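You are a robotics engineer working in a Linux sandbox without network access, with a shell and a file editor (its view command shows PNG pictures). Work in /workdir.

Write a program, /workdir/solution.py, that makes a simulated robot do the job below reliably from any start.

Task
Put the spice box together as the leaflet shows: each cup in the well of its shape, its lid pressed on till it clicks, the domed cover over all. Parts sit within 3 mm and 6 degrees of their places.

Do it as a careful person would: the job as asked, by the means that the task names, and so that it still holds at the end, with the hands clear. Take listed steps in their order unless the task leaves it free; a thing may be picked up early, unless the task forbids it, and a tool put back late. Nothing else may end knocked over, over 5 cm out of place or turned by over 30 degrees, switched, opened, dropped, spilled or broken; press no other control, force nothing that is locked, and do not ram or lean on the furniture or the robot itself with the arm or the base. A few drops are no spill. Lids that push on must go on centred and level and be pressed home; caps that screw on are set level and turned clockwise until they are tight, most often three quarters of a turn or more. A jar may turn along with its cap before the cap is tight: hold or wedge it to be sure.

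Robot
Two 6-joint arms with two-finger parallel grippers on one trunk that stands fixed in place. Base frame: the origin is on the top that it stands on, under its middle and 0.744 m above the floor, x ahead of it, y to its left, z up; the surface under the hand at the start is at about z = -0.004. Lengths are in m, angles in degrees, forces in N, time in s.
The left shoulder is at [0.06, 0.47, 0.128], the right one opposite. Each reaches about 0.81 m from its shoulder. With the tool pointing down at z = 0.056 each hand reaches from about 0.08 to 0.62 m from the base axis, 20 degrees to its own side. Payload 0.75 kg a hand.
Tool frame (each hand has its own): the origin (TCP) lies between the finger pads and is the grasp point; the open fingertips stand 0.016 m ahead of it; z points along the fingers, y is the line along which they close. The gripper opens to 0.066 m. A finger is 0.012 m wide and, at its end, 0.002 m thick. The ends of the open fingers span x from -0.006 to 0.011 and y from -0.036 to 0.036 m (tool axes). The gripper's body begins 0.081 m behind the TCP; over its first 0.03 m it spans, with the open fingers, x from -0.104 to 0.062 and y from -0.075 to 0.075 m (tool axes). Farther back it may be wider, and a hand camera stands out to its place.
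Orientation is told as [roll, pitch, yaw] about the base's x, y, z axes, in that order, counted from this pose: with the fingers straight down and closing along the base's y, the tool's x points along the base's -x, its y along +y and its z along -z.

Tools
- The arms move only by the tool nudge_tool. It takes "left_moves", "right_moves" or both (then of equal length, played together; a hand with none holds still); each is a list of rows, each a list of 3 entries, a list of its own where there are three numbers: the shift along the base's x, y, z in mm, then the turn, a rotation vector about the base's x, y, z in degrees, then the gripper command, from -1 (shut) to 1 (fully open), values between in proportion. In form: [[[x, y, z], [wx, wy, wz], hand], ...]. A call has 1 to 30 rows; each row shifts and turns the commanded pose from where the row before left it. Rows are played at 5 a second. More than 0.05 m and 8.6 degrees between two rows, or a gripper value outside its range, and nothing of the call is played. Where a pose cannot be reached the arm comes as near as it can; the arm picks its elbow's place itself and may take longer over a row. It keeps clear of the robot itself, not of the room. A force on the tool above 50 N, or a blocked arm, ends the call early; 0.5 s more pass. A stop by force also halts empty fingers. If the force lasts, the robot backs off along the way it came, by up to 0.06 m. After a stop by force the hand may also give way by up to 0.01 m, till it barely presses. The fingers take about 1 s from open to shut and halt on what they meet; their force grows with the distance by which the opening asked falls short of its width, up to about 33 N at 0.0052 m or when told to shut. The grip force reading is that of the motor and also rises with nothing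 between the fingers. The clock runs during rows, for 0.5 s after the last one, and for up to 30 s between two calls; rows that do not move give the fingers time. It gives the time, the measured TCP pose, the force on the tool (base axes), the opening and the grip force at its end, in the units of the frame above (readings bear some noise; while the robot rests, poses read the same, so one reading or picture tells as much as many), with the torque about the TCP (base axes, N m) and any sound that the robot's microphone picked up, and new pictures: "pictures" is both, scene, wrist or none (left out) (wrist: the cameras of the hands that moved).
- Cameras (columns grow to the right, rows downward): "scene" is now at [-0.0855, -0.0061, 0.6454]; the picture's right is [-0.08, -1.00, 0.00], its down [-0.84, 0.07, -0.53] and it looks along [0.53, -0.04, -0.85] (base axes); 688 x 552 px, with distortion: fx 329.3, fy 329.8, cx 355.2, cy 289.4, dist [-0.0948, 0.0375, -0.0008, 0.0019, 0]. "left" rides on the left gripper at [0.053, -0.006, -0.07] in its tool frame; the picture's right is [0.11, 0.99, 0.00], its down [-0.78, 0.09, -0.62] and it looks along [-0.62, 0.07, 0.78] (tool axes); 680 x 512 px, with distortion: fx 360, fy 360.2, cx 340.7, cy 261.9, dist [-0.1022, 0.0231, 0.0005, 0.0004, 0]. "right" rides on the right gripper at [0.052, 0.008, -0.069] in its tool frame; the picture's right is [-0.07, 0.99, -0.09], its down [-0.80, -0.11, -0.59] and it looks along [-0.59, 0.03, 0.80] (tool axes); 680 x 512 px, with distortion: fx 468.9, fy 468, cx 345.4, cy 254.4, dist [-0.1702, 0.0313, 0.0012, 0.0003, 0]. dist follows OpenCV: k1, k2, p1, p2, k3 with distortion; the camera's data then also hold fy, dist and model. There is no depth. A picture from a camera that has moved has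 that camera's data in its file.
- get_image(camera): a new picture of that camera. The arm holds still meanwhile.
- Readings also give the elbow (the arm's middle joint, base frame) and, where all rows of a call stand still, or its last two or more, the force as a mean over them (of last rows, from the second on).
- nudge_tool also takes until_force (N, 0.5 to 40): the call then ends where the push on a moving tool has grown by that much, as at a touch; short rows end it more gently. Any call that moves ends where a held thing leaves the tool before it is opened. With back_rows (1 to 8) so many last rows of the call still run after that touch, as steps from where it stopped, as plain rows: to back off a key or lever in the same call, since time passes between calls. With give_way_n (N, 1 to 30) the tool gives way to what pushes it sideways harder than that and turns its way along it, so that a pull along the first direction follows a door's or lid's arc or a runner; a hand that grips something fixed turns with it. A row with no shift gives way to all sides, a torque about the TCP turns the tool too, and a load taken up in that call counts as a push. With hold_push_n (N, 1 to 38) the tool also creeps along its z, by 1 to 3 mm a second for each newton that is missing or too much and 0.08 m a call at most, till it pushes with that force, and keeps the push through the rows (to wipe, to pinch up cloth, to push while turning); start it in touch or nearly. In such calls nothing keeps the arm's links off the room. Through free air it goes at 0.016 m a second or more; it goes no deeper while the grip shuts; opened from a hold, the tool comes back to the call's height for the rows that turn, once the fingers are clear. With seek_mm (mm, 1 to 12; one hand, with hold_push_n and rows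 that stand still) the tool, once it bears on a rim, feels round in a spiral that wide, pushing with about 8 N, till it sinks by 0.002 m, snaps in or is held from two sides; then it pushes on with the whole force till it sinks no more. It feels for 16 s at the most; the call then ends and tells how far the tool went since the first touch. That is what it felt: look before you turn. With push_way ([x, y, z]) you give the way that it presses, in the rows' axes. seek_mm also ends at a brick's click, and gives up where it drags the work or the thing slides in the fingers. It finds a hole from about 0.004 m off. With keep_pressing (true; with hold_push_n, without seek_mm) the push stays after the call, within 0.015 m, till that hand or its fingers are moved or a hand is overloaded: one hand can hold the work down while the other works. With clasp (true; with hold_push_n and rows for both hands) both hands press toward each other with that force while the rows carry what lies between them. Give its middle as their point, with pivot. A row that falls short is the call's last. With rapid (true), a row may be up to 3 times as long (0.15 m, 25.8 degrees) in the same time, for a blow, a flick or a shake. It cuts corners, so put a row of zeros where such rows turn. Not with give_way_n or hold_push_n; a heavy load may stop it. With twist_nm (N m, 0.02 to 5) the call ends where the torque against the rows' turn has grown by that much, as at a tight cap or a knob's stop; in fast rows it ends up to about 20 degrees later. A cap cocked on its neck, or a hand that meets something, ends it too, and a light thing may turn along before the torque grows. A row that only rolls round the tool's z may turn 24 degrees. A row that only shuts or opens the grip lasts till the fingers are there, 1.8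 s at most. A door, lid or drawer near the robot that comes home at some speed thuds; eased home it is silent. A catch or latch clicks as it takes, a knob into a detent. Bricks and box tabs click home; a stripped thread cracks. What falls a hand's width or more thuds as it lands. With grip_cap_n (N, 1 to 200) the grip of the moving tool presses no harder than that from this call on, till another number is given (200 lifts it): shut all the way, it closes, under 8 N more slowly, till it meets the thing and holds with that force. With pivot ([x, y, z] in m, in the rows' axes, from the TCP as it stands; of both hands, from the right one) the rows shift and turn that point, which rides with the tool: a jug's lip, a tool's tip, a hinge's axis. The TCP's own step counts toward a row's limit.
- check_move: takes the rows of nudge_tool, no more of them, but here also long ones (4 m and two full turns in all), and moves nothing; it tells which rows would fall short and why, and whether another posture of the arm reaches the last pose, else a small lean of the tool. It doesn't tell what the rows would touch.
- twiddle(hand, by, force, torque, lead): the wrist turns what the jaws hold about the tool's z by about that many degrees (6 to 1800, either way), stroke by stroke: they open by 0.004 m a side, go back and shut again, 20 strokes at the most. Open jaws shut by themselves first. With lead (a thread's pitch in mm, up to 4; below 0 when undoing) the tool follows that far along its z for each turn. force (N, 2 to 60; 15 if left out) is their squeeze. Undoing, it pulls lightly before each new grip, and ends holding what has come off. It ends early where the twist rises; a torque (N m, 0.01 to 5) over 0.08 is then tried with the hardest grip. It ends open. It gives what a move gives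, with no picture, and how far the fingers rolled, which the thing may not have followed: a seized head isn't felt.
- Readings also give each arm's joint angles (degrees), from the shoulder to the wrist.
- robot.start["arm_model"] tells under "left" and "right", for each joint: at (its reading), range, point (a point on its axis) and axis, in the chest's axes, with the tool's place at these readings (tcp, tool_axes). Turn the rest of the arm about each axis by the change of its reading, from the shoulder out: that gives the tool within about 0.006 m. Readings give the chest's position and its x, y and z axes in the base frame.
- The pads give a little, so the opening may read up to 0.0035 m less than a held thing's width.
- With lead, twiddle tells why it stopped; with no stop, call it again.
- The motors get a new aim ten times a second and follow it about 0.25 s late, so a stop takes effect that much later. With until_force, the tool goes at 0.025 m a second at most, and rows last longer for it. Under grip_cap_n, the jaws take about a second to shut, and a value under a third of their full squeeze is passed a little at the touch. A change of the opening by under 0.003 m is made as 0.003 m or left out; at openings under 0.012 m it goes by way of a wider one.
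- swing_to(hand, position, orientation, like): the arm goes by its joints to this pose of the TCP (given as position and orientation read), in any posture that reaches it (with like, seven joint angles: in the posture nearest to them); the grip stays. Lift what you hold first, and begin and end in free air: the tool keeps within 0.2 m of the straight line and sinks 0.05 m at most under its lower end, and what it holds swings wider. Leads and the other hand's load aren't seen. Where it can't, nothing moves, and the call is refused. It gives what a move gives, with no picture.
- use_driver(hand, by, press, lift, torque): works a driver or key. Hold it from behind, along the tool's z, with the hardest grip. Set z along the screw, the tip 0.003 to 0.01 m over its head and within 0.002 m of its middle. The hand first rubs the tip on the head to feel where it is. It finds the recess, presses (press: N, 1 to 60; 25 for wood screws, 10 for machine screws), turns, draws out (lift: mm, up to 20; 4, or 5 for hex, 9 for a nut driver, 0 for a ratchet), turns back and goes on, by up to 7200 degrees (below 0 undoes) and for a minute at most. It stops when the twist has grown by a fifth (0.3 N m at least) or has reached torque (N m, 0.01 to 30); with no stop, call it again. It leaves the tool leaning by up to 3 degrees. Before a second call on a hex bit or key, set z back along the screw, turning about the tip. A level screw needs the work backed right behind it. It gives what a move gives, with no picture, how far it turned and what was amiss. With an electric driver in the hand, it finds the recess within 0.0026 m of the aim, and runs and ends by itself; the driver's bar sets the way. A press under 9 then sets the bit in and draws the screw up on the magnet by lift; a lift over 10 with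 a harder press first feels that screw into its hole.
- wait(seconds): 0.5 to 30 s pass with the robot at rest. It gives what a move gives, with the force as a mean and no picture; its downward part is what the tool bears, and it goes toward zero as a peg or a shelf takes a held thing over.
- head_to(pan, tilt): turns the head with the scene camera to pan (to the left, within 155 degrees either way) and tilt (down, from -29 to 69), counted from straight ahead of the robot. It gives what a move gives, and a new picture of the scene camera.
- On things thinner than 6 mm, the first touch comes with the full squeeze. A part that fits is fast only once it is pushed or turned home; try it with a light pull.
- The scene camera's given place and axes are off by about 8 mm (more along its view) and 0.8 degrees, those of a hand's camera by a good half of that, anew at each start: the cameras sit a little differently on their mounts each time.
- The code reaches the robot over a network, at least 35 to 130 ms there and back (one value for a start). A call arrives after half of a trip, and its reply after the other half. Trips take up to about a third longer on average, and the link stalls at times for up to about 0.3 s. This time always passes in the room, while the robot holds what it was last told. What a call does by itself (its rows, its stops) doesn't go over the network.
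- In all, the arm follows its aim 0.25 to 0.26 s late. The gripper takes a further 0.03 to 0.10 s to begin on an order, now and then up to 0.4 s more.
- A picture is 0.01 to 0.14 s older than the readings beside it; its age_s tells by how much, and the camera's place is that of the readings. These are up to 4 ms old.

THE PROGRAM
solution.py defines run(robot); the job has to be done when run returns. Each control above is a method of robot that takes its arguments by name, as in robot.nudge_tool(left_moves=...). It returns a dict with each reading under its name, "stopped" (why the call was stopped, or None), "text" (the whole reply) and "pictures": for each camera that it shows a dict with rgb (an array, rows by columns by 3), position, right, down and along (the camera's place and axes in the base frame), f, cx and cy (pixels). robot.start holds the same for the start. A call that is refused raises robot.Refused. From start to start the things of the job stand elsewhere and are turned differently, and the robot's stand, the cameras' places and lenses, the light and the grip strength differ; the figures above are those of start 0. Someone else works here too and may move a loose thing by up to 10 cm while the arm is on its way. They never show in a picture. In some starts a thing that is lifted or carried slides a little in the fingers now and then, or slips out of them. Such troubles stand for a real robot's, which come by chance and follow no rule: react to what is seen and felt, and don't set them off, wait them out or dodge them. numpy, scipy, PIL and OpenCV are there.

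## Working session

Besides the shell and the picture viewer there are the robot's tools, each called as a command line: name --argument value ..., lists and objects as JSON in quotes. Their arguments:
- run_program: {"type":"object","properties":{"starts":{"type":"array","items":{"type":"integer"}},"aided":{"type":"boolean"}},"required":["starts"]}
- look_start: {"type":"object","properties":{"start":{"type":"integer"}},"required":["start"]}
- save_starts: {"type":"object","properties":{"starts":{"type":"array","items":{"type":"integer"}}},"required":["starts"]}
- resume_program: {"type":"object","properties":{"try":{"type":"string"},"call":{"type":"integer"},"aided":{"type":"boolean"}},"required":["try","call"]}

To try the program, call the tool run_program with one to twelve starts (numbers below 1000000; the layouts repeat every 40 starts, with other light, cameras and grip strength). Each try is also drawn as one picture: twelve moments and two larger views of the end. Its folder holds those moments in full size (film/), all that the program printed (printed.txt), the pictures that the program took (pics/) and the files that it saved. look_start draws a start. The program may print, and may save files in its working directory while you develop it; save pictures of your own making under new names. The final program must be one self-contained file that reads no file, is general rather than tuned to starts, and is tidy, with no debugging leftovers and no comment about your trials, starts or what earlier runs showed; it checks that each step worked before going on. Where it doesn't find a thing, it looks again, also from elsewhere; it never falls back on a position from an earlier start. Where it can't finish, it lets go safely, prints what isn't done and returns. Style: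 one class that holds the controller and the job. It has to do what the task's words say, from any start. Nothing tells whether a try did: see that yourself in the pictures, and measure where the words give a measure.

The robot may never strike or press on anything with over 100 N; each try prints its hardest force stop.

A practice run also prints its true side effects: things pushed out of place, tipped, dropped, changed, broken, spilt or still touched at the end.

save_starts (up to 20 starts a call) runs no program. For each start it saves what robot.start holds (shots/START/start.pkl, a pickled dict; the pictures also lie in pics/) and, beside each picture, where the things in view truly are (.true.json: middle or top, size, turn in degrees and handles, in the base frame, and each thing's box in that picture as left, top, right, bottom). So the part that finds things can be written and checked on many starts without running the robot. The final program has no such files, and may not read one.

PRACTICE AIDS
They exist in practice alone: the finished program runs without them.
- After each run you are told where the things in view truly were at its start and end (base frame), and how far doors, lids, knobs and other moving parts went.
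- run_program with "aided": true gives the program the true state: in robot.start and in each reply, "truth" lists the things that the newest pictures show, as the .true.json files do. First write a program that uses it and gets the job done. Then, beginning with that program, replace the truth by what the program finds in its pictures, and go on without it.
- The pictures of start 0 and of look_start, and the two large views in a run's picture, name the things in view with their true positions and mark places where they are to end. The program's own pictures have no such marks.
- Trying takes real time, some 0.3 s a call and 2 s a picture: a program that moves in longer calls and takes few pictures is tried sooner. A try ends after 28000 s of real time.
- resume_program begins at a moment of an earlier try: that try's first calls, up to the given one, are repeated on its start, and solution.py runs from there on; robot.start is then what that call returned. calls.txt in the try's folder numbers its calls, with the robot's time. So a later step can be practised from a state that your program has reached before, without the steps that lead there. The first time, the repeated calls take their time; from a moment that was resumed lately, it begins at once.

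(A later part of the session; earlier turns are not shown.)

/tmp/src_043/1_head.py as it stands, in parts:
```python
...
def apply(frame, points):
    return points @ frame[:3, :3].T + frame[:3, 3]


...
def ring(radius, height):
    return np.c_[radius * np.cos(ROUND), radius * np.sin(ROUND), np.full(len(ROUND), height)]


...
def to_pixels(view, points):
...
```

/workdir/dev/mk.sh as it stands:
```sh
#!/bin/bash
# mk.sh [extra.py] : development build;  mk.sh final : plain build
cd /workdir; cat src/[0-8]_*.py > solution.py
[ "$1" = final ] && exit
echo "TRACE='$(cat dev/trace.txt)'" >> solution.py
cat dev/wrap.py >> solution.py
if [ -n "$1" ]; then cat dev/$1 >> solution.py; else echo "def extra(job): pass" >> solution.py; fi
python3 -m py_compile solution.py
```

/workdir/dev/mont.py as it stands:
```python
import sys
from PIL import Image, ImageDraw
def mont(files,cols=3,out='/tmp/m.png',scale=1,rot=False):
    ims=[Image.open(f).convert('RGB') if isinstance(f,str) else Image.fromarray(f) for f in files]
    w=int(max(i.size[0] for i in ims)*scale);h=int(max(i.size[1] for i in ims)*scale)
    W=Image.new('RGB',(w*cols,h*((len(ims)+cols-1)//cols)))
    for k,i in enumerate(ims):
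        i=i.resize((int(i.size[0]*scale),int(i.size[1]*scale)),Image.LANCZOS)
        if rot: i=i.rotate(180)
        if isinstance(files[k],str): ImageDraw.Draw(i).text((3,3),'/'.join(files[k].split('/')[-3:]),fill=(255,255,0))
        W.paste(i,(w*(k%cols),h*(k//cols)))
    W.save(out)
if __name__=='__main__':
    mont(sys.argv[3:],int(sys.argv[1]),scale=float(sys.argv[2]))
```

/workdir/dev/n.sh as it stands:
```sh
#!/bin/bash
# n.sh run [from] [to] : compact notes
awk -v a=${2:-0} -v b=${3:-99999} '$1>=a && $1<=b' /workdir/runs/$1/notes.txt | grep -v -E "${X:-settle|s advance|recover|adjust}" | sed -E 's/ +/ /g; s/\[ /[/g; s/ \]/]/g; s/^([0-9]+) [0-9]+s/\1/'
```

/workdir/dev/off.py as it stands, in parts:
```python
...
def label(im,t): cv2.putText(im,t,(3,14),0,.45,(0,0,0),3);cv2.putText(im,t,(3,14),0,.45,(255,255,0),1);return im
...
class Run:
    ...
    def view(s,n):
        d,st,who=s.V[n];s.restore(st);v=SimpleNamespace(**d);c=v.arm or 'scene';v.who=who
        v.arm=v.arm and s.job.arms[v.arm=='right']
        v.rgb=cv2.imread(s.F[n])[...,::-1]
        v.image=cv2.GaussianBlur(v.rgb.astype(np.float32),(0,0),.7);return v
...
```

run_program --starts '[184,185,186,187,188,189,200,201,202,203,204,205]'

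```text
start 184: the program ran to its end; ended at 736 s after 574 calls; force stops 0; side effects: none; picture: runs/043_start184/film.png
truly, at the start (base frame, m): spice box base middle [0.378, -0.15, 0.004], turned -86.0 degrees; round spice cup middle [0.294, 0.114, 0.013], turned 118.0 degrees; square spice cup middle [0.381, 0.275, 0.013], turned 162.0 degrees; hexagonal spice cup middle [0.173, 0.288, 0.013], turned 132.0 degrees; oval spice cup middle [0.373, 0.085, 0.013], turned 143.0 degrees; domed cover middle [0.404, -0.351, 0.043], turned 105.0 degrees; round copper lid middle [0.195, -0.144, 0.005], turned 97.0 degrees; square copper lid middle [0.193, 0.163, 0.005], turned -78.0 degrees; hexagonal copper lid middle [0.173, -0.034, 0.005], turned 116.0 degrees; oval copper lid middle [0.317, -0.481, 0.005], turned 143.0 degrees; leaflet middle [0.605, 0.014, 0.125], turned -100.0 degrees
truly, at the end (base frame, m): spice box base middle [0.379, -0.15, 0.004], turned -86.0 degrees; round spice cup middle [0.408, -0.116, 0.017], turned 17.0 degrees; square spice cup middle [0.413, -0.18, 0.017], turned -176.0 degrees; hexagonal spice cup middle [0.344, -0.12, 0.017], turned 94.0 degrees; oval spice cup middle [0.349, -0.184, 0.017], turned -41.0 degrees; domed cover middle [0.378, -0.151, 0.052], turned 124.0 degrees; round copper lid middle [0.408, -0.116, 0.04], turned 146.0 degrees; hexagonal copper lid middle [0.344, -0.12, 0.04], turned 94.0 degrees
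Trouble: the cover is not where it was
The spice box is put together.

start 185: the program ran to its end; ended at 741 s after 572 calls; force stops 0; side effects: none; picture: runs/043_start185/film.png
truly, at the start (base frame, m): spice box base middle [0.168, -0.055, -0.001], turned -102.0 degrees; round spice cup middle [0.218, 0.306, 0.009], turned -98.0 degrees; square spice cup middle [0.418, 0.003, 0.009], turned 100.0 degrees; hexagonal spice cup middle [0.479, 0.174, 0.009], turned -107.0 degrees; oval spice cup middle [0.246, 0.22, 0.009], turned 158.0 degrees; domed cover middle [0.228, -0.307, 0.041], turned -94.0 degrees; round copper lid middle [0.287, 0.334, 0.001], turned -170.0 degrees; square copper lid middle [0.187, -0.505, 0.001], turned 150.0 degrees; hexagonal copper lid middle [0.38, -0.2, 0.001], turned -85.0 degrees; oval copper lid middle [0.078, -0.254, 0.001], turned 50.0 degrees; leaflet middle [0.559, -0.167, 0.116], turned -99.0 degrees
truly, at the end (base frame, m): spice box base middle [0.167, -0.055, -0.001], turned -102.0 degrees; round spice cup middle [0.207, -0.03, 0.014], turned -126.0 degrees; square spice cup middle [0.192, -0.095, 0.013], turned 78.0 degrees; hexagonal spice cup middle [0.142, -0.016, 0.013], turned 139.0 degrees; oval spice cup middle [0.128, -0.08, 0.013], turned 122.0 degrees; domed cover middle [0.167, -0.056, 0.049], turned -61.0 degrees; round copper lid middle [0.207, -0.031, 0.038], turned 148.0 degrees; square copper lid middle [0.192, -0.095, 0.037], turned 168.0 degrees; hexagonal copper lid middle [0.142, -0.016, 0.037], turned -101.0 degrees; oval copper lid middle [0.128, -0.08, 0.037], turned 124.0 degrees
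Trouble: the oval cup is not quite home
The spice box is put together.

start 186: the program ran to its end; ended at 790 s after 625 calls; force stops 0; side effects: none; picture: runs/043_start186/film.png
truly, at the start (base frame, m): spice box base middle [0.323, 0.102, 0.004], turned -24.0 degrees; round spice cup middle [0.147, 0.263, 0.013], turned 149.0 degrees; square spice cup middle [0.389, 0.267, 0.013], turned 122.0 degrees; hexagonal spice cup middle [0.255, 0.389, 0.013], turned -93.0 degrees; oval spice cup middle [0.187, 0.073, 0.013], turned -31.0 degrees; domed cover middle [0.363, -0.157, 0.043], turned -98.0 degrees; round copper lid middle [0.226, -0.316, 0.005], turned -89.0 degrees; square copper lid middle [0.072, -0.251, 0.005], turned 4.0 degrees; hexagonal copper lid middle [0.15, -0.138, 0.005], turned 61.0 degrees; oval copper lid middle [0.232, 0.261, 0.005], turned 173.0 degrees; leaflet middle [0.591, 0.087, 0.136], turned -92.0 degrees
truly, at the end (base frame, m): spice box base middle [0.324, 0.1, 0.004], turned -24.0 degrees; domed cover middle [0.323, 0.101, 0.052], turned -76.0 degrees
Trouble: the cover is not where it was
The spice box is put together.

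start 187: the program ran to its end; ended at 781 s after 579 calls; force stops 0; side effects: none; picture: runs/043_start187/film.png
truly, at the start (base frame, m): spice box base middle [0.223, 0.131, 0.005], turned -37.0 degrees; round spice cup middle [0.381, 0.249, 0.014], turned 154.0 degrees; square spice cup middle [0.048, 0.247, 0.014], turned -20.0 degrees; hexagonal spice cup middle [0.233, 0.387, 0.014], turned -98.0 degrees; oval spice cup middle [0.267, 0.449, 0.014], turned 177.0 degrees; domed cover middle [0.413, -0.161, 0.046], turned -172.0 degrees; round copper lid middle [0.161, -0.159, 0.007], turned 47.0 degrees; square copper lid middle [0.391, 0.089, 0.007], turned -10.0 degrees; hexagonal copper lid middle [0.217, -0.044, 0.007], turned 8.0 degrees; oval copper lid middle [0.387, 0.323, 0.007], turned -104.0 degrees; leaflet middle [0.596, 0.256, 0.126], turned -82.0 degrees
truly, at the end (base frame, m): spice box base middle [0.224, 0.129, 0.005], turned -40.0 degrees; domed cover middle [0.224, 0.129, 0.054], turned -122.0 degrees; leaflet middle [0.596, 0.256, 0.126], turned -82.0 degrees
The spice box is put together.

start 188: the program ran to its end; ended at 837 s after 609 calls; force stops 0; side effects: none; picture: runs/043_start188/film.png
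truly, at the start (base frame, m): spice box base middle [0.424, 0.071, 0.006], turned -31.0 degrees; round spice cup middle [0.46, 0.222, 0.016], turned 28.0 degrees; square spice cup middle [0.127, 0.052, 0.016], turned 0.0 degrees; hexagonal spice cup middle [0.355, 0.251, 0.016], turned -136.0 degrees; oval spice cup middle [0.187, 0.128, 0.016], turned 26.0 degrees; domed cover middle [0.568, -0.267, 0.047], turned 76.0 degrees; round copper lid middle [0.122, 0.276, 0.008], turned 155.0 degrees; square copper lid middle [0.484, -0.119, 0.008], turned -57.0 degrees; hexagonal copper lid middle [0.277, -0.241, 0.008], turned -91.0 degrees; oval copper lid middle [0.353, -0.287, 0.008], turned -30.0 degrees; leaflet middle [0.657, 0.115, 0.134], turned -85.0 degrees
truly, at the end (base frame, m): spice box base middle [0.424, 0.071, 0.006], turned -30.0 degrees; domed cover middle [0.424, 0.072, 0.056], turned 122.0 degrees
The spice box is put together.

start 189: the program ran to its end; ended at 777 s after 568 calls; force stops 0; side effects: none; picture: runs/043_start189/film.png
truly, at the start (base frame, m): spice box base middle [0.219, 0.019, 0.003], turned -5.0 degrees; round spice cup middle [0.372, 0.045, 0.013], turned 160.0 degrees; square spice cup middle [0.284, 0.257, 0.013], turned -25.0 degrees; hexagonal spice cup middle [0.378, -0.062, 0.013], turned -158.0 degrees; oval spice cup middle [0.123, 0.269, 0.013], turned 157.0 degrees; domed cover middle [0.235, -0.258, 0.046], turned 127.0 degrees; round copper lid middle [0.093, -0.344, 0.005], turned 71.0 degrees; square copper lid middle [0.413, 0.144, 0.005], turned 26.0 degrees; hexagonal copper lid middle [0.025, -0.282, 0.005], turned -15.0 degrees; oval copper lid middle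 [0.026, 0.127, 0.005], turned -12.0 degrees; leaflet middle [0.548, -0.039, 0.132], turned -99.0 degrees
truly, at the end (base frame, m): spice box base middle [0.219, 0.018, 0.003], turned -6.0 degrees; round spice cup middle [0.188, 0.055, 0.018], turned -143.0 degrees; square spice cup middle [0.256, 0.048, 0.018], turned -5.0 degrees; hexagonal spice cup middle [0.182, -0.013, 0.018], turned -126.0 degrees; oval spice cup middle [0.25, -0.019, 0.018], turned 39.0 degrees; domed cover middle [0.218, 0.018, 0.054], turned 151.0 degrees; round copper lid middle [0.188, 0.055, 0.042], turned -54.0 degrees; square copper lid middle [0.256, 0.048, 0.042], turned 175.0 degrees; oval copper lid middle [0.25, -0.019, 0.042], turned 38.0 degrees
The spice box is put together.

start 200: the program ran to its end; ended at 775 s after 602 calls; force stops 0; side effects: none; picture: runs/043_start200/film.png
truly, at the start (base frame, m): spice box base middle [0.155, -0.007, 0.003], turned 12.0 degrees; round spice cup middle [0.219, 0.347, 0.012], turned -72.0 degrees; square spice cup middle [0.09, 0.151, 0.012], turned 101.0 degrees; hexagonal spice cup middle [0.314, 0.013, 0.012], turned 30.0 degrees; oval spice cup middle [0.294, 0.22, 0.012], turned -147.0 degrees; domed cover middle [0.272, -0.248, 0.043], turned -70.0 degrees; round copper lid middle [0.17, 0.233, 0.005], turned 120.0 degrees; square copper lid middle [0.152, -0.274, 0.005], turned 27.0 degrees; hexagonal copper lid middle [0.305, -0.045, 0.005], turned 57.0 degrees; oval copper lid middle [0.051, -0.289, 0.005], turned 82.0 degrees; leaflet middle [0.508, 0.073, 0.126], turned -91.0 degrees
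truly, at the end (base frame, m): spice box base middle [0.154, -0.007, 0.003], turned 12.0 degrees; round spice cup middle [0.116, 0.018, 0.017], turned -29.0 degrees; square spice cup middle [0.179, 0.03, 0.017], turned 13.0 degrees; hexagonal spice cup middle [0.13, -0.044, 0.017], turned 13.0 degrees; oval spice cup middle [0.192, -0.03, 0.017], turned 58.0 degrees; domed cover middle [0.154, -0.007, 0.051], turned -27.0 degrees; round copper lid middle [0.116, 0.018, 0.04], turned 104.0 degrees; square copper lid middle [0.179, 0.03, 0.04], turned 103.0 degrees; oval copper lid middle [0.192, -0.03, 0.04], turned 57.0 degrees
Trouble: the round cup is not quite home
Trouble: the round cup is not quite home
The spice box is put together.

start 201: the program ran to its end; ended at 771 s after 555 calls; force stops 0; side effects: none; picture: runs/043_start201/film.png
truly, at the start (base frame, m): spice box base middle [0.331, -0.061, 0.002], turned -82.0 degrees; round spice cup middle [0.442, -0.034, 0.011], turned 119.0 degrees; square spice cup middle [0.195, 0.066, 0.011], turned -110.0 degrees; hexagonal spice cup middle [0.474, 0.017, 0.011], turned 148.0 degrees; oval spice cup middle [0.385, 0.142, 0.011], turned 175.0 degrees; domed cover middle [0.334, -0.351, 0.042], turned 45.0 degrees; round copper lid middle [0.134, -0.328, 0.004], turned 97.0 degrees; square copper lid middle [0.357, 0.293, 0.004], turned -139.0 degrees; hexagonal copper lid middle [0.282, -0.193, 0.004], turned 69.0 degrees; oval copper lid middle [0.161, -0.228, 0.004], turned -7.0 degrees; leaflet middle [0.603, -0.193, 0.127], turned -103.0 degrees
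truly, at the end (base frame, m): spice box base middle [0.33, -0.059, 0.002], turned -83.0 degrees; square spice cup middle [0.366, -0.087, 0.016], turned -173.0 degrees; oval spice cup middle [0.302, -0.095, 0.016], turned -39.0 degrees; domed cover middle [0.329, -0.06, 0.051], turned 83.0 degrees; square copper lid middle [0.366, -0.087, 0.039], turned 97.0 degrees; hexagonal copper lid middle [0.293, -0.031, 0.039], turned 97.0 degrees
The spice box is put together.

start 202: the program ran to its end; ended at 839 s after 618 calls; force stops 0; side effects: none; picture: runs/043_start202/film.png
truly, at the start (base frame, m): spice box base middle [0.408, -0.074, 0.0], turned -162.0 degrees; round spice cup middle [0.176, 0.33, 0.009], turned 37.0 degrees; square spice cup middle [0.364, 0.27, 0.009], turned -93.0 degrees; hexagonal spice cup middle [0.399, 0.124, 0.009], turned -48.0 degrees; oval spice cup middle [0.206, 0.071, 0.009], turned 11.0 degrees; domed cover middle [0.403, -0.314, 0.04], turned -176.0 degrees; round copper lid middle [0.223, -0.403, 0.002], turned 37.0 degrees; square copper lid middle [0.241, -0.126, 0.002], turned -48.0 degrees; hexagonal copper lid middle [0.423, 0.376, 0.002], turned 60.0 degrees; oval copper lid middle [0.219, -0.002, 0.002], turned 57.0 degrees; leaflet middle [0.632, -0.061, 0.127], turned -80.0 degrees
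truly, at the end (base frame, m): spice box base middle [0.409, -0.074, 0.0], turned -162.0 degrees; round spice cup middle [0.449, -0.094, 0.014], turned 26.0 degrees; square spice cup middle [0.388, -0.114, 0.014], turned -162.0 degrees; hexagonal spice cup middle [0.429, -0.033, 0.014], turned -42.0 degrees; domed cover middle [0.408, -0.074, 0.048], turned -158.0 degrees; round copper lid middle [0.449, -0.094, 0.037], turned 142.0 degrees; square copper lid middle [0.388, -0.114, 0.037], turned -72.0 degrees; hexagonal copper lid middle [0.429, -0.033, 0.037], turned 80.0 degrees; oval copper lid middle [0.368, -0.053, 0.037], turned 60.0 degrees
The spice box is put together.

start 203: the program ran to its end; ended at 747 s after 580 calls; force stops 0; side effects: none; picture: runs/043_start203/film.png
truly, at the start (base frame, m): spice box base middle [0.094, 0.153, 0.003], turned -170.0 degrees; round spice cup middle [0.408, 0.281, 0.012], turned -170.0 degrees; square spice cup middle [0.277, 0.164, 0.012], turned -15.0 degrees; hexagonal spice cup middle [0.353, 0.341, 0.012], turned 170.0 degrees; oval spice cup middle [0.409, 0.084, 0.012], turned 163.0 degrees; domed cover middle [0.317, -0.162, 0.043], turned -171.0 degrees; round copper lid middle [0.244, 0.368, 0.005], turned 6.0 degrees; square copper lid middle [0.051, -0.143, 0.005], turned -24.0 degrees; hexagonal copper lid middle [0.21, 0.014, 0.005], turned -45.0 degrees; oval copper lid middle [-0.014, -0.171, 0.005], turned -16.0 degrees; leaflet middle [0.62, -0.04, 0.124], turned -101.0 degrees
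truly, at the end (base frame, m): spice box base middle [0.094, 0.152, 0.003], turned -170.0 degrees; domed cover middle [0.093, 0.153, 0.051], turned -176.0 degrees
Trouble: the square cup has tilted in the fingers
The spice box is put together.

start 204: the program ran to its end; ended at 684 s after 534 calls; force stops 0; side effects: none; picture: runs/043_start204/film.png
truly, at the start (base frame, m): spice box base middle [0.36, 0.015, 0.002], turned -10.0 degrees; round spice cup middle [0.1, 0.171, 0.011], turned -110.0 degrees; square spice cup middle [0.325, 0.174, 0.011], turned -15.0 degrees; hexagonal spice cup middle [0.507, 0.302, 0.011], turned -90.0 degrees; oval spice cup middle [0.461, 0.155, 0.011], turned -98.0 degrees; domed cover middle [0.244, -0.203, 0.043], turned -93.0 degrees; round copper lid middle [0.187, -0.027, 0.004], turned 143.0 degrees; square copper lid middle [0.35, -0.342, 0.004], turned -149.0 degrees; hexagonal copper lid middle [0.024, -0.183, 0.004], turned 98.0 degrees; oval copper lid middle [0.159, 0.349, 0.004], turned -40.0 degrees; leaflet middle [0.568, -0.125, 0.119], turned -108.0 degrees
truly, at the end (base frame, m): spice box base middle [0.359, 0.014, 0.002], turned -11.0 degrees; round spice cup middle [0.333, 0.052, 0.017], turned -90.0 degrees; square spice cup middle [0.396, 0.04, 0.016], turned -10.0 degrees; hexagonal spice cup middle [0.321, -0.011, 0.016], turned -130.0 degrees; oval spice cup middle [0.385, -0.024, 0.016], turned -146.0 degrees; domed cover middle [0.358, 0.013, 0.051], turned -89.0 degrees; round copper lid middle [0.334, 0.051, 0.04], turned 165.0 degrees; square copper lid middle [0.396, 0.04, 0.039], turned 170.0 degrees; oval copper lid middle [0.385, -0.024, 0.039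], turned -144.0 degrees
The spice box is put together.

start 205: the program ran to its end; ended at 791 s after 610 calls; force stops 0; side effects: none; picture: runs/043_start205/film.png
truly, at the start (base frame, m): spice box base middle [0.341, -0.096, 0.002], turned 92.0 degrees; round spice cup middle [0.175, -0.069, 0.011], turned 175.0 degrees; square spice cup middle [0.201, 0.275, 0.011], turned -109.0 degrees; hexagonal spice cup middle [0.344, 0.093, 0.011], turned -121.0 degrees; oval spice cup middle [0.217, 0.087, 0.011], turned 107.0 degrees; domed cover middle [0.365, -0.365, 0.043], turned 134.0 degrees; round copper lid middle [0.127, 0.049, 0.004], turned -119.0 degrees; square copper lid middle [0.183, -0.345, 0.004], turned 36.0 degrees; hexagonal copper lid middle [0.199, 0.335, 0.004], turned 95.0 degrees; oval copper lid middle [0.071, -0.28, 0.004], turned 151.0 degrees; leaflet middle [0.591, -0.026, 0.137], turned -84.0 degrees
truly, at the end (base frame, m): spice box base middle [0.34, -0.094, 0.002], turned 91.0 degrees; round spice cup middle [0.308, -0.127, 0.016], turned 162.0 degrees; square spice cup middle [0.306, -0.061, 0.016], turned -179.0 degrees; hexagonal spice cup middle [0.374, -0.127, 0.016], turned -29.0 degrees; oval spice cup middle [0.373, -0.06, 0.016], turned 135.0 degrees; domed cover middle [0.339, -0.095, 0.052], turned 165.0 degrees; round copper lid middle [0.308, -0.127, 0.04], turned -178.0 degrees; square copper lid middle [0.306, -0.061, 0.04], turned 2.0 degrees; hexagonal copper lid middle [0.374, -0.127, 0.04], turned 31.0 degrees; oval copper lid middle [0.373, -0.06, 0.04], turned 134.0 degrees
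Trouble: the square lid does not click
The spice box is put together.
```

```bash
cd /workdir/dev; cat > pre.py <<'E'
"""pre.py NNN: last hand picture of the open box"""
from off import *
ims=[]
for d in sorted(glob.glob(f'/workdir/runs/{sys.argv[1]}_*')):
    R=Run(d.split('/')[-1]);n=max(n for n,v in R.V.items() if v[2] in('advance','look_over') and v[1]['parts']['cover'][1][0] is None)
    v=R.view(n);j=R.job;u=to_pixels(v,apply(j.base.pose,np.vstack([ring(82,0),ring(70,55)])));c=(u.min(0)+u.max(0))/2;z=400/np.ptp(u,axis=0).max()
    ims.append(label(cv2.warpAffine(v.rgb.copy(),np.array([[z,0,200-z*c[0]],[0,z,200-z*c[1]]]),(400,400))[::-1,::-1].copy(),d[-8:]))
mont(ims,4)
E
python3 pre.py 043; python3 sum.py 043 | cut -c1-220; X=zzz ./n.sh 043_start205 | grep -n -B22 -A28 'does not click' | cut -d- -f2- | grep -v 'settle\|track base' | cut -c1-120 | head -50;  X=zzz ./n.sh 043_start203 | grep -B6 -A12 'has tilted' | grep -v 'settle\|track base' | cut -c1-120
```

```text
== 043_start184 574 736s real 777 Fmax 31 checks 0 short 0 circles 3 relays 3
  seat [0.9 0.3 0.2] [0.4 0.7 0.2] [1. 0.5 1.4] [1. 0.3 0.7] [0.2 0.2 0.3] [0.5 1.2 0.1] [0.8 0.8 1.2] [0.4 0.7 0.9] [0.9 0. 0.3]
  snap ['24', '24', '24', '29'] minq {'held': 0.75, 'track base': 0.8}
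   49 76s !! survey the cover is not where it was
== 043_start185 572 741s real 763 Fmax 44 checks 0 short 0 circles 1 relays 0
  seat [0.6 1. 2.4] [0.3 0.4 2.7] [0.7 1.7 5.7] [0.5 -0.1 3.5] [1.2 -0.2 2.8] [1.2 -1.5 1.6] [0.6 1.1 2.5] [1. -0.3 0.8] [1.2 -1.3 1.3] [1.1 -1.4 0.3]
  snap ['17', '10', '6.0', '10'] minq {'held': 0.8, 'track base': 0.63}
     269 351s held 3 q0.94/118 [-1.4 2.8 0.6] [6.6 4.1 -1.5] pinch [3.3 0.5 10.5] w31.1
   302 402s !! advance the oval cup is not quite home
== 043_start186 625 790s real 791 Fmax 43 checks 0 short 0 circles 11 relays 2
  seat [0.4 0.9 1.7] [0.7 0.3 1.] [0.2 0.3 0.5] [1.6 -1.3 0.9] [0.6 -0.3 0.8] [0.6 0.7 0.9] [0.1 0.2 1.7] [0.2 0.3 1.2] [0.9 -0.3 0.3]
  snap ['17', '17', '6.0', '10'] minq {'held': 0.84, 'track base': 0.83}
     115 151s held 3 q0.96/132 [-1.3 0.7 -10.3] [0.7 1.1 0.3] pinch [4. -0.1 19.4] w32.8
     250 309s held 3 q0.88/134 [-0. 0.1 -6.8] [0.5 -0.4 0.] pinch [3.1 -0.2 15.9] w29.9
   400 500s !! advance the cover is not where it was
     525 657s held 3 q0.88/89 [-1.3 0.9 0.6] [-0.2 1.7 -5.2] pinch [5.4 -0.1 6.6] w11.5
== 043_start187 579 781s real 800 Fmax 43 checks 0 short 0 circles 6 relays 1
  seat [0.6 0. 0.2] [0.6 -0.1 1.6] [0.2 0.1 1.] [0.3 0.7 0.4] [0.2 -0.2 1.] [0.9 -0.5 0.9] [0.4 1.3 3.4] [0.9 -1.2 2.1] [0.5 -0.7 0.2]
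  snap ['24', '29', '29', '24'] minq {'held': 0.73, 'track base': 0.77}
== 043_start188 609 837s real 850 Fmax 44 checks 0 short 0 circles 5 relays 2
  seat [0.2 1.1 0.3] [0.3 0.6 1.4] [0.3 -1.3 0.7] [0.5 -1.4 0.6] [0.3 0.1 2.4] [0.6 0.3 0.4] [0.4 -0.4 1.2] [0.7 -0.5 1.2] [0.7 -1.5 0.3]
  snap ['29', '29', '29', '33'] minq {'held': 0.79, 'track base': 0.74}
     518 704s held 3 q0.91/96 [0.4 -0.1 -6.] [-1.1 -0.7 2.] pinch [3.3 -0. 14.1] w11.9
== 043_start189 568 777s real 809 Fmax 45 checks 5 short 0 circles 7 relays 0
  seat [0.2 0.8 1.] [0.2 0.7 2.5] [0.8 0.5 1.7] [0.4 -1. 0.6] [0.4 0.1 0.6] [0.9 0.2 0.5] [0.9 0.3 0.9] [0.5 1.3 1.6] [0.4 0.9 0.3]
  snap ['24', '24', '24', '29'] minq {'held': 0.8, 'track base': 0.72}
     120 178s held 3 q0.95/145 [0.4 0.7 -3.8] [0.3 -0.3 -0.2] pinch [3.3 0.7 11.5] w35.0
== 043_start200 602 775s real 775 Fmax 43 checks 0 short 0 circles 3 relays 0
  seat [1.5 -1.5 1.3] [0.6 2.5 7.4] [0.2 1. 4.7] [0.1 0.4 3.5] [0.6 -1.3 1.9] [0.4 -0.5 1.1] [0.1 0. 0.8] [2. -0.7 1.8] [0.3 0.6 2.1] [0.5 -0.8 0.5] [1. -0.6 0.3]
  snap ['17', '17', '24', '10'] minq {'held': 0.79, 'track base': 0.67}
     116 167s held 3 q0.88/137 [0.3 -0.5 -4.8] [-1.1 -0.2 0.3] pinch [3.5 0.4 14.5] w32.8
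   224 298s !! advance the round cup is not quite home
   252 337s !! advance the round cup is not quite home
     511 660s held 3 q0.90/90 [0.2 0.3 -0.2] [0. -0.2 5.6] pinch [4. -0.3 9.9] w11.8
== 043_start201 555 771s real 780 Fmax 35 checks 0 short 0 circles 9 relays 0
  seat [0.3 0.9 0.7] [0.4 0.1 0.3] [0.4 0.2 1.7] [0.6 0. 0.1] [0.4 0.6 0.7] [0.4 1. 0.4] [0.4 1.3 2.3] [0.5 -0.2 0.7] [0.8 -0.1 0.2]
  snap ['10', '10', '33', '6.0'] minq {'held': 0.78, 'track base': 0.81}
== 043_start202 618 839s real 840 Fmax 36 checks 4 short 0 circles 5 relays 2
  seat [0.5 0.6 0.2] [0.3 0.1 0.] [0.6 0.4 0.7] [0.2 0.6 0.4] [0.3 0.8 0.5] [0.3 0.8 0.4] [0.1 0.6 2.7] [0.9 0.3 1.1] [0.1 -0.4 0.4]
  snap ['29', '24', '24', '33'] minq {'held': 0.78, 'track base': 0.81}
== 043_start203 580 747s real 766 Fmax 41 checks 0 short 0 circles 1 relays 2
  seat [0.5 -0.3 1.4] [0.6 0.1 0.4] [0.2 -1.4 1.7] [0.9 -0.7 0.5] [0.1 0.2 0.5] [0.7 1.2 0.7] [1. 0.8 2.4] [0.1 -0.2 1.4] [0.2 -0.6 0.8]
  snap ['17', '6.0', '6.0', '6.0'] minq {'held': 0.79, 'track base': 0.77}
     110 144s held 66 q0.82/128 [5.9 -1.5 -0.2] [-2.6 -11.7 0.2] pinch [0.2 -0.6 9.4] w32.4
     114 151s held 66 q0.87/139 [-7. -1.3 1.4] [-1.2 11.1 -0.3] pinch [2.9 -1. 9.6] w32.4
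   114 151s !! advance the square cup has tilted in the fingers
     364 452s held 66 q0.94/104 [-0.3 0.5 -4.6] [-0.1 0.3 0.] pinch [4.2 -0.1 15.4] w11.4
== 043_start204 534 684s real 705 Fmax 42 checks 0 short 0 circles 1 relays 0
  seat [0.2 0.5 0.7] [0.3 0.6 2.] [0.5 0.4 0.9] [0.5 -0.5 0.9] [0.1 0.2 0.4] [0.4 2. 2.2] [1. 0. 2.7] [0.4 0.8 0.5] [0.1 -1.3 0.9]
  snap ['6.0', '10', '17', '6.0'] minq {'held': 0.67, 'track base': 0.76}
== 043_start205 610 791s real 808 Fmax 43 checks 2 short 0 circles 7 relays 1
  seat [0.6 0.4 2.] [0.3 0.6 1.2] [0.3 -0.3 1.6] [0.5 -0.2 0.6] [0.2 0.2 0.5] [1.1 0.2 0.2] [1. -0.9 2.6] [0.6 -0.3 1.] [0.8 0.1 0.5]
  snap ['29', '24', '33', '24'] minq {'held': 0.77, 'track base': 0.76}
   403 524s !! advance the square lid does not click
385 held 66 q0.77/80 [0.4 0.1 -0.3] [0.3 0.2 -0.2] pinch [4. -0.2 9.2] w12.0
385 sits square cup q0.99/78 [0.2 0.2 -0.] [-0.4 0.1 1.6]
387 held 3 q0.83/85 [0.4 -0.4 1.5] [-0.5 -0.1 0.1] pinch [4.6 -0.3 7.7] w12.0
387 sits square cup q0.97/71 [0. 0.1 0.] [-0.3 0.1 0.6]
390 press 6.0 0 [-0.5 0.1 5.2] F [3. 5.4 12.4]
391 press 6.0 1.4 [-1.3 -0.7 4.9] F [-4.4 -9.8 6.7]
392 press 6.0 2.4 [-1. -0.3 4.5] F [-5.9 -11.1 6.5]
393 press 6.0 3.4 [-1.9 -0.4 4.9] F [-5.1 -11.1 6.6]
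394 press 10 [-1.8 -0.1 4.8] F [-1.2 1.1 12.2]
395 press 17 [-1.6 -0.1 4.8] F [0.1 1.7 19.1]
396 press 24 [-1.6 -0. 4.7] F [3.2 6.3 24.6]
397 press 29 [-1.3 0.4 4.1] F [2.6 5.9 27.6]
398 press 33 [-0.8 0.7 3.3] F [-4.1 -4.2 26.3]
399 press 37 [-0.6 0.7 3.1] F [-0.9 -0.1 31.1]
400 press 40 [-0.5 0.7 3.] F [2. 4.7 36.2]
401 press 43 [-0.5 0.7 3.] F [4.8 8.2 39.4]
402 press 46 [-0.3 0.7 2.8] F [5.1 8.9 41.9]
207:403 !! advance the square lid does not click
403 recover
405 advance square lid
408 PLAN square lid right e1.5 lean0 final [306.1 -67.6] [307. -66.2] 0.3s
411 held 3 q0.86/88 [0.4 1. -0.1] [2.7 -0.7 0.7] pinch [4.2 -0.3 7.9] w12.2
411 sits square cup q0.89/74 [0.3 -0.1 -0.] [0.1 0.1 0.1]
413 held 3 q0.91/94 [-0.2 0.4 0.6] [1.8 0.1 0.3] pinch [4.4 -0.3 7.2] w12.2
413 sits square cup q0.84/59 [-0. 0. -0.] [-0. -0.1 -0.3]
418 press 6.0 0 [0.3 0. 2.] F [-1. -2.2 9.8]
419 press 10 [0.4 0.5 1.8] F [1.5 2.8 15.5]
420 press 17 [0.3 0.7 1.5] F [3.2 6.6 21.6]
421 press 24 [0.2 0.7 1.2] F [-6. -9.6 20.5]
422 TEXT ['heard: snap']
422 press 29 [-0.3 0.6 0.3] F [1.8 2.4 30.8]
428 seat look_over q0.92 [0.2 0.2 0.5]
428 seat check_seated q0.92 [0.2 0.2 0.5]
428 sits square lid q0.91/147 [0. 0. 0.] [0. -0. -0.]
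428 advance round lid
433 PLAN round lid right e1.7 lean-0 final [127.3 48.] [307.6 -131.] 0.8s
437 track round lid q0.92/145 [0.2 -0.3 0.2] [0. -0. -0.] z1.7
439 track round lid q0.97/151 [0. -0.1 0.1] [0. 0. -0.] z1.9
104 track square cup q0.77/138 [-0.6 -0.1 -0.2] [-0.1 -0.4 -0.5] z1.7
106 track square cup q0.71/128 [-0. 0.3 -0.4] [-0.1 -0.2 0.] z1.3
110 held 66 q0.82/128 [5.9 -1.5 -0.2] [-2.6 -11.7 0.2] pinch [0.2 -0.6 9.4] w32.4
114 held 66 q0.87/139 [-7. -1.3 1.4] [-1.2 11.1 -0.3] pinch [2.9 -1. 9.6] w32.4
114 !! advance the square cup has tilted in the fingers
114 recover
116 advance square cup
119 PLAN square cup left e0.5 lean-13 final [62.5 114.9] [71.8 115.6] 0.3s
122 held 3 q0.91/129 [0.2 0.3 -0.1] [-1.5 0.1 -0.5] pinch [2.5 -0.2 9.6] w32.4
125 held 3 q0.88/127 [-0.2 0. 0.4] [-0.1 -0.2 0.2] pinch [2.9 -0.1 9.3] w32.4
129 press 6.0 0 [0.7 0.3 7.] F [0.6 -2.2 8.2]
130 press 11 [0.6 0.6 2.2] F [-1.4 2.2 10.]
```

View /tmp/m.png

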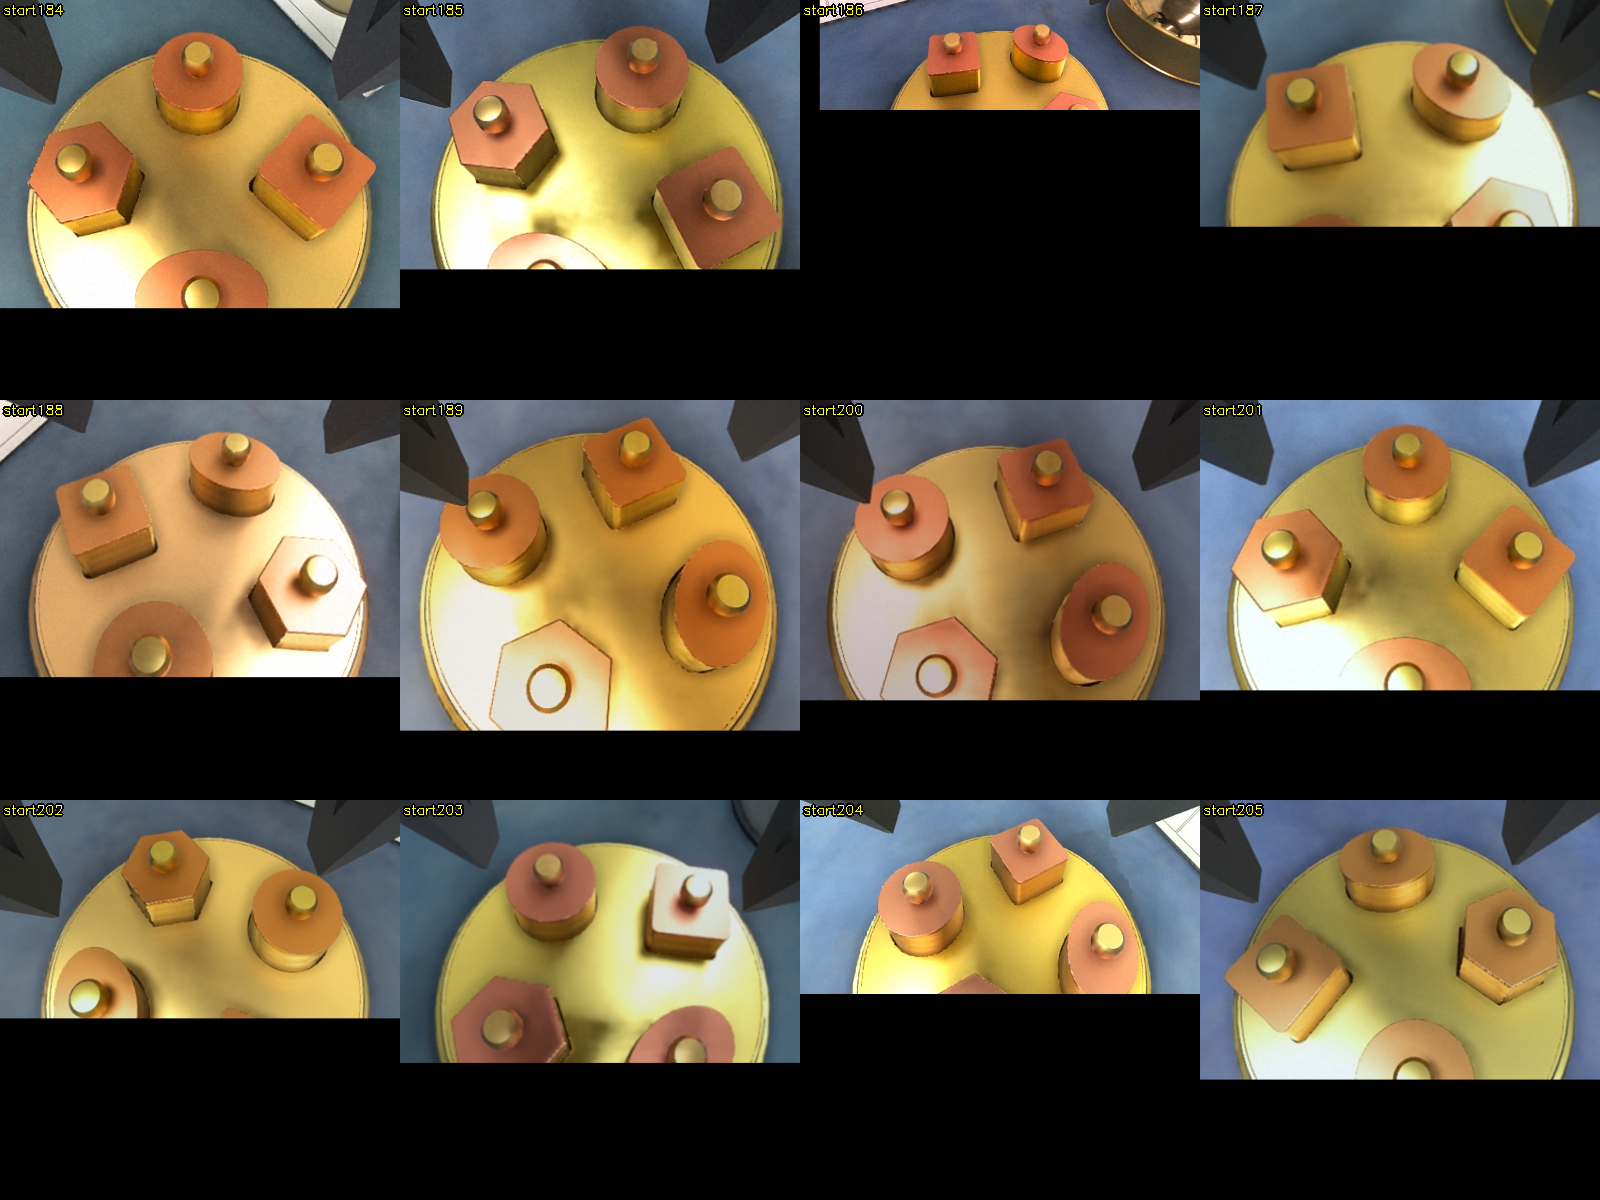

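```bash
cd /workdir/dev; ./mk.sh final; cd ..; wc -l solution.py; awk 'length>100' solution.py; python3 -m pyflakes solution.py 2>&1 | head; grep -n 'truth\|open(\|pickle\|print(' solution.py; tail -5 solution.py
```

```text
1554 solution.py
python3.13: No module named pyflakes
1538:                print("Trouble:", trouble)
1550:        print("Not in place: " + ", ".join(undone) if undone else "The spice box is put together.")
        print("Not in place: " + ", ".join(undone) if undone else "The spice box is put together.")


def run(robot):
    SpiceBoxJob(robot).run()
```

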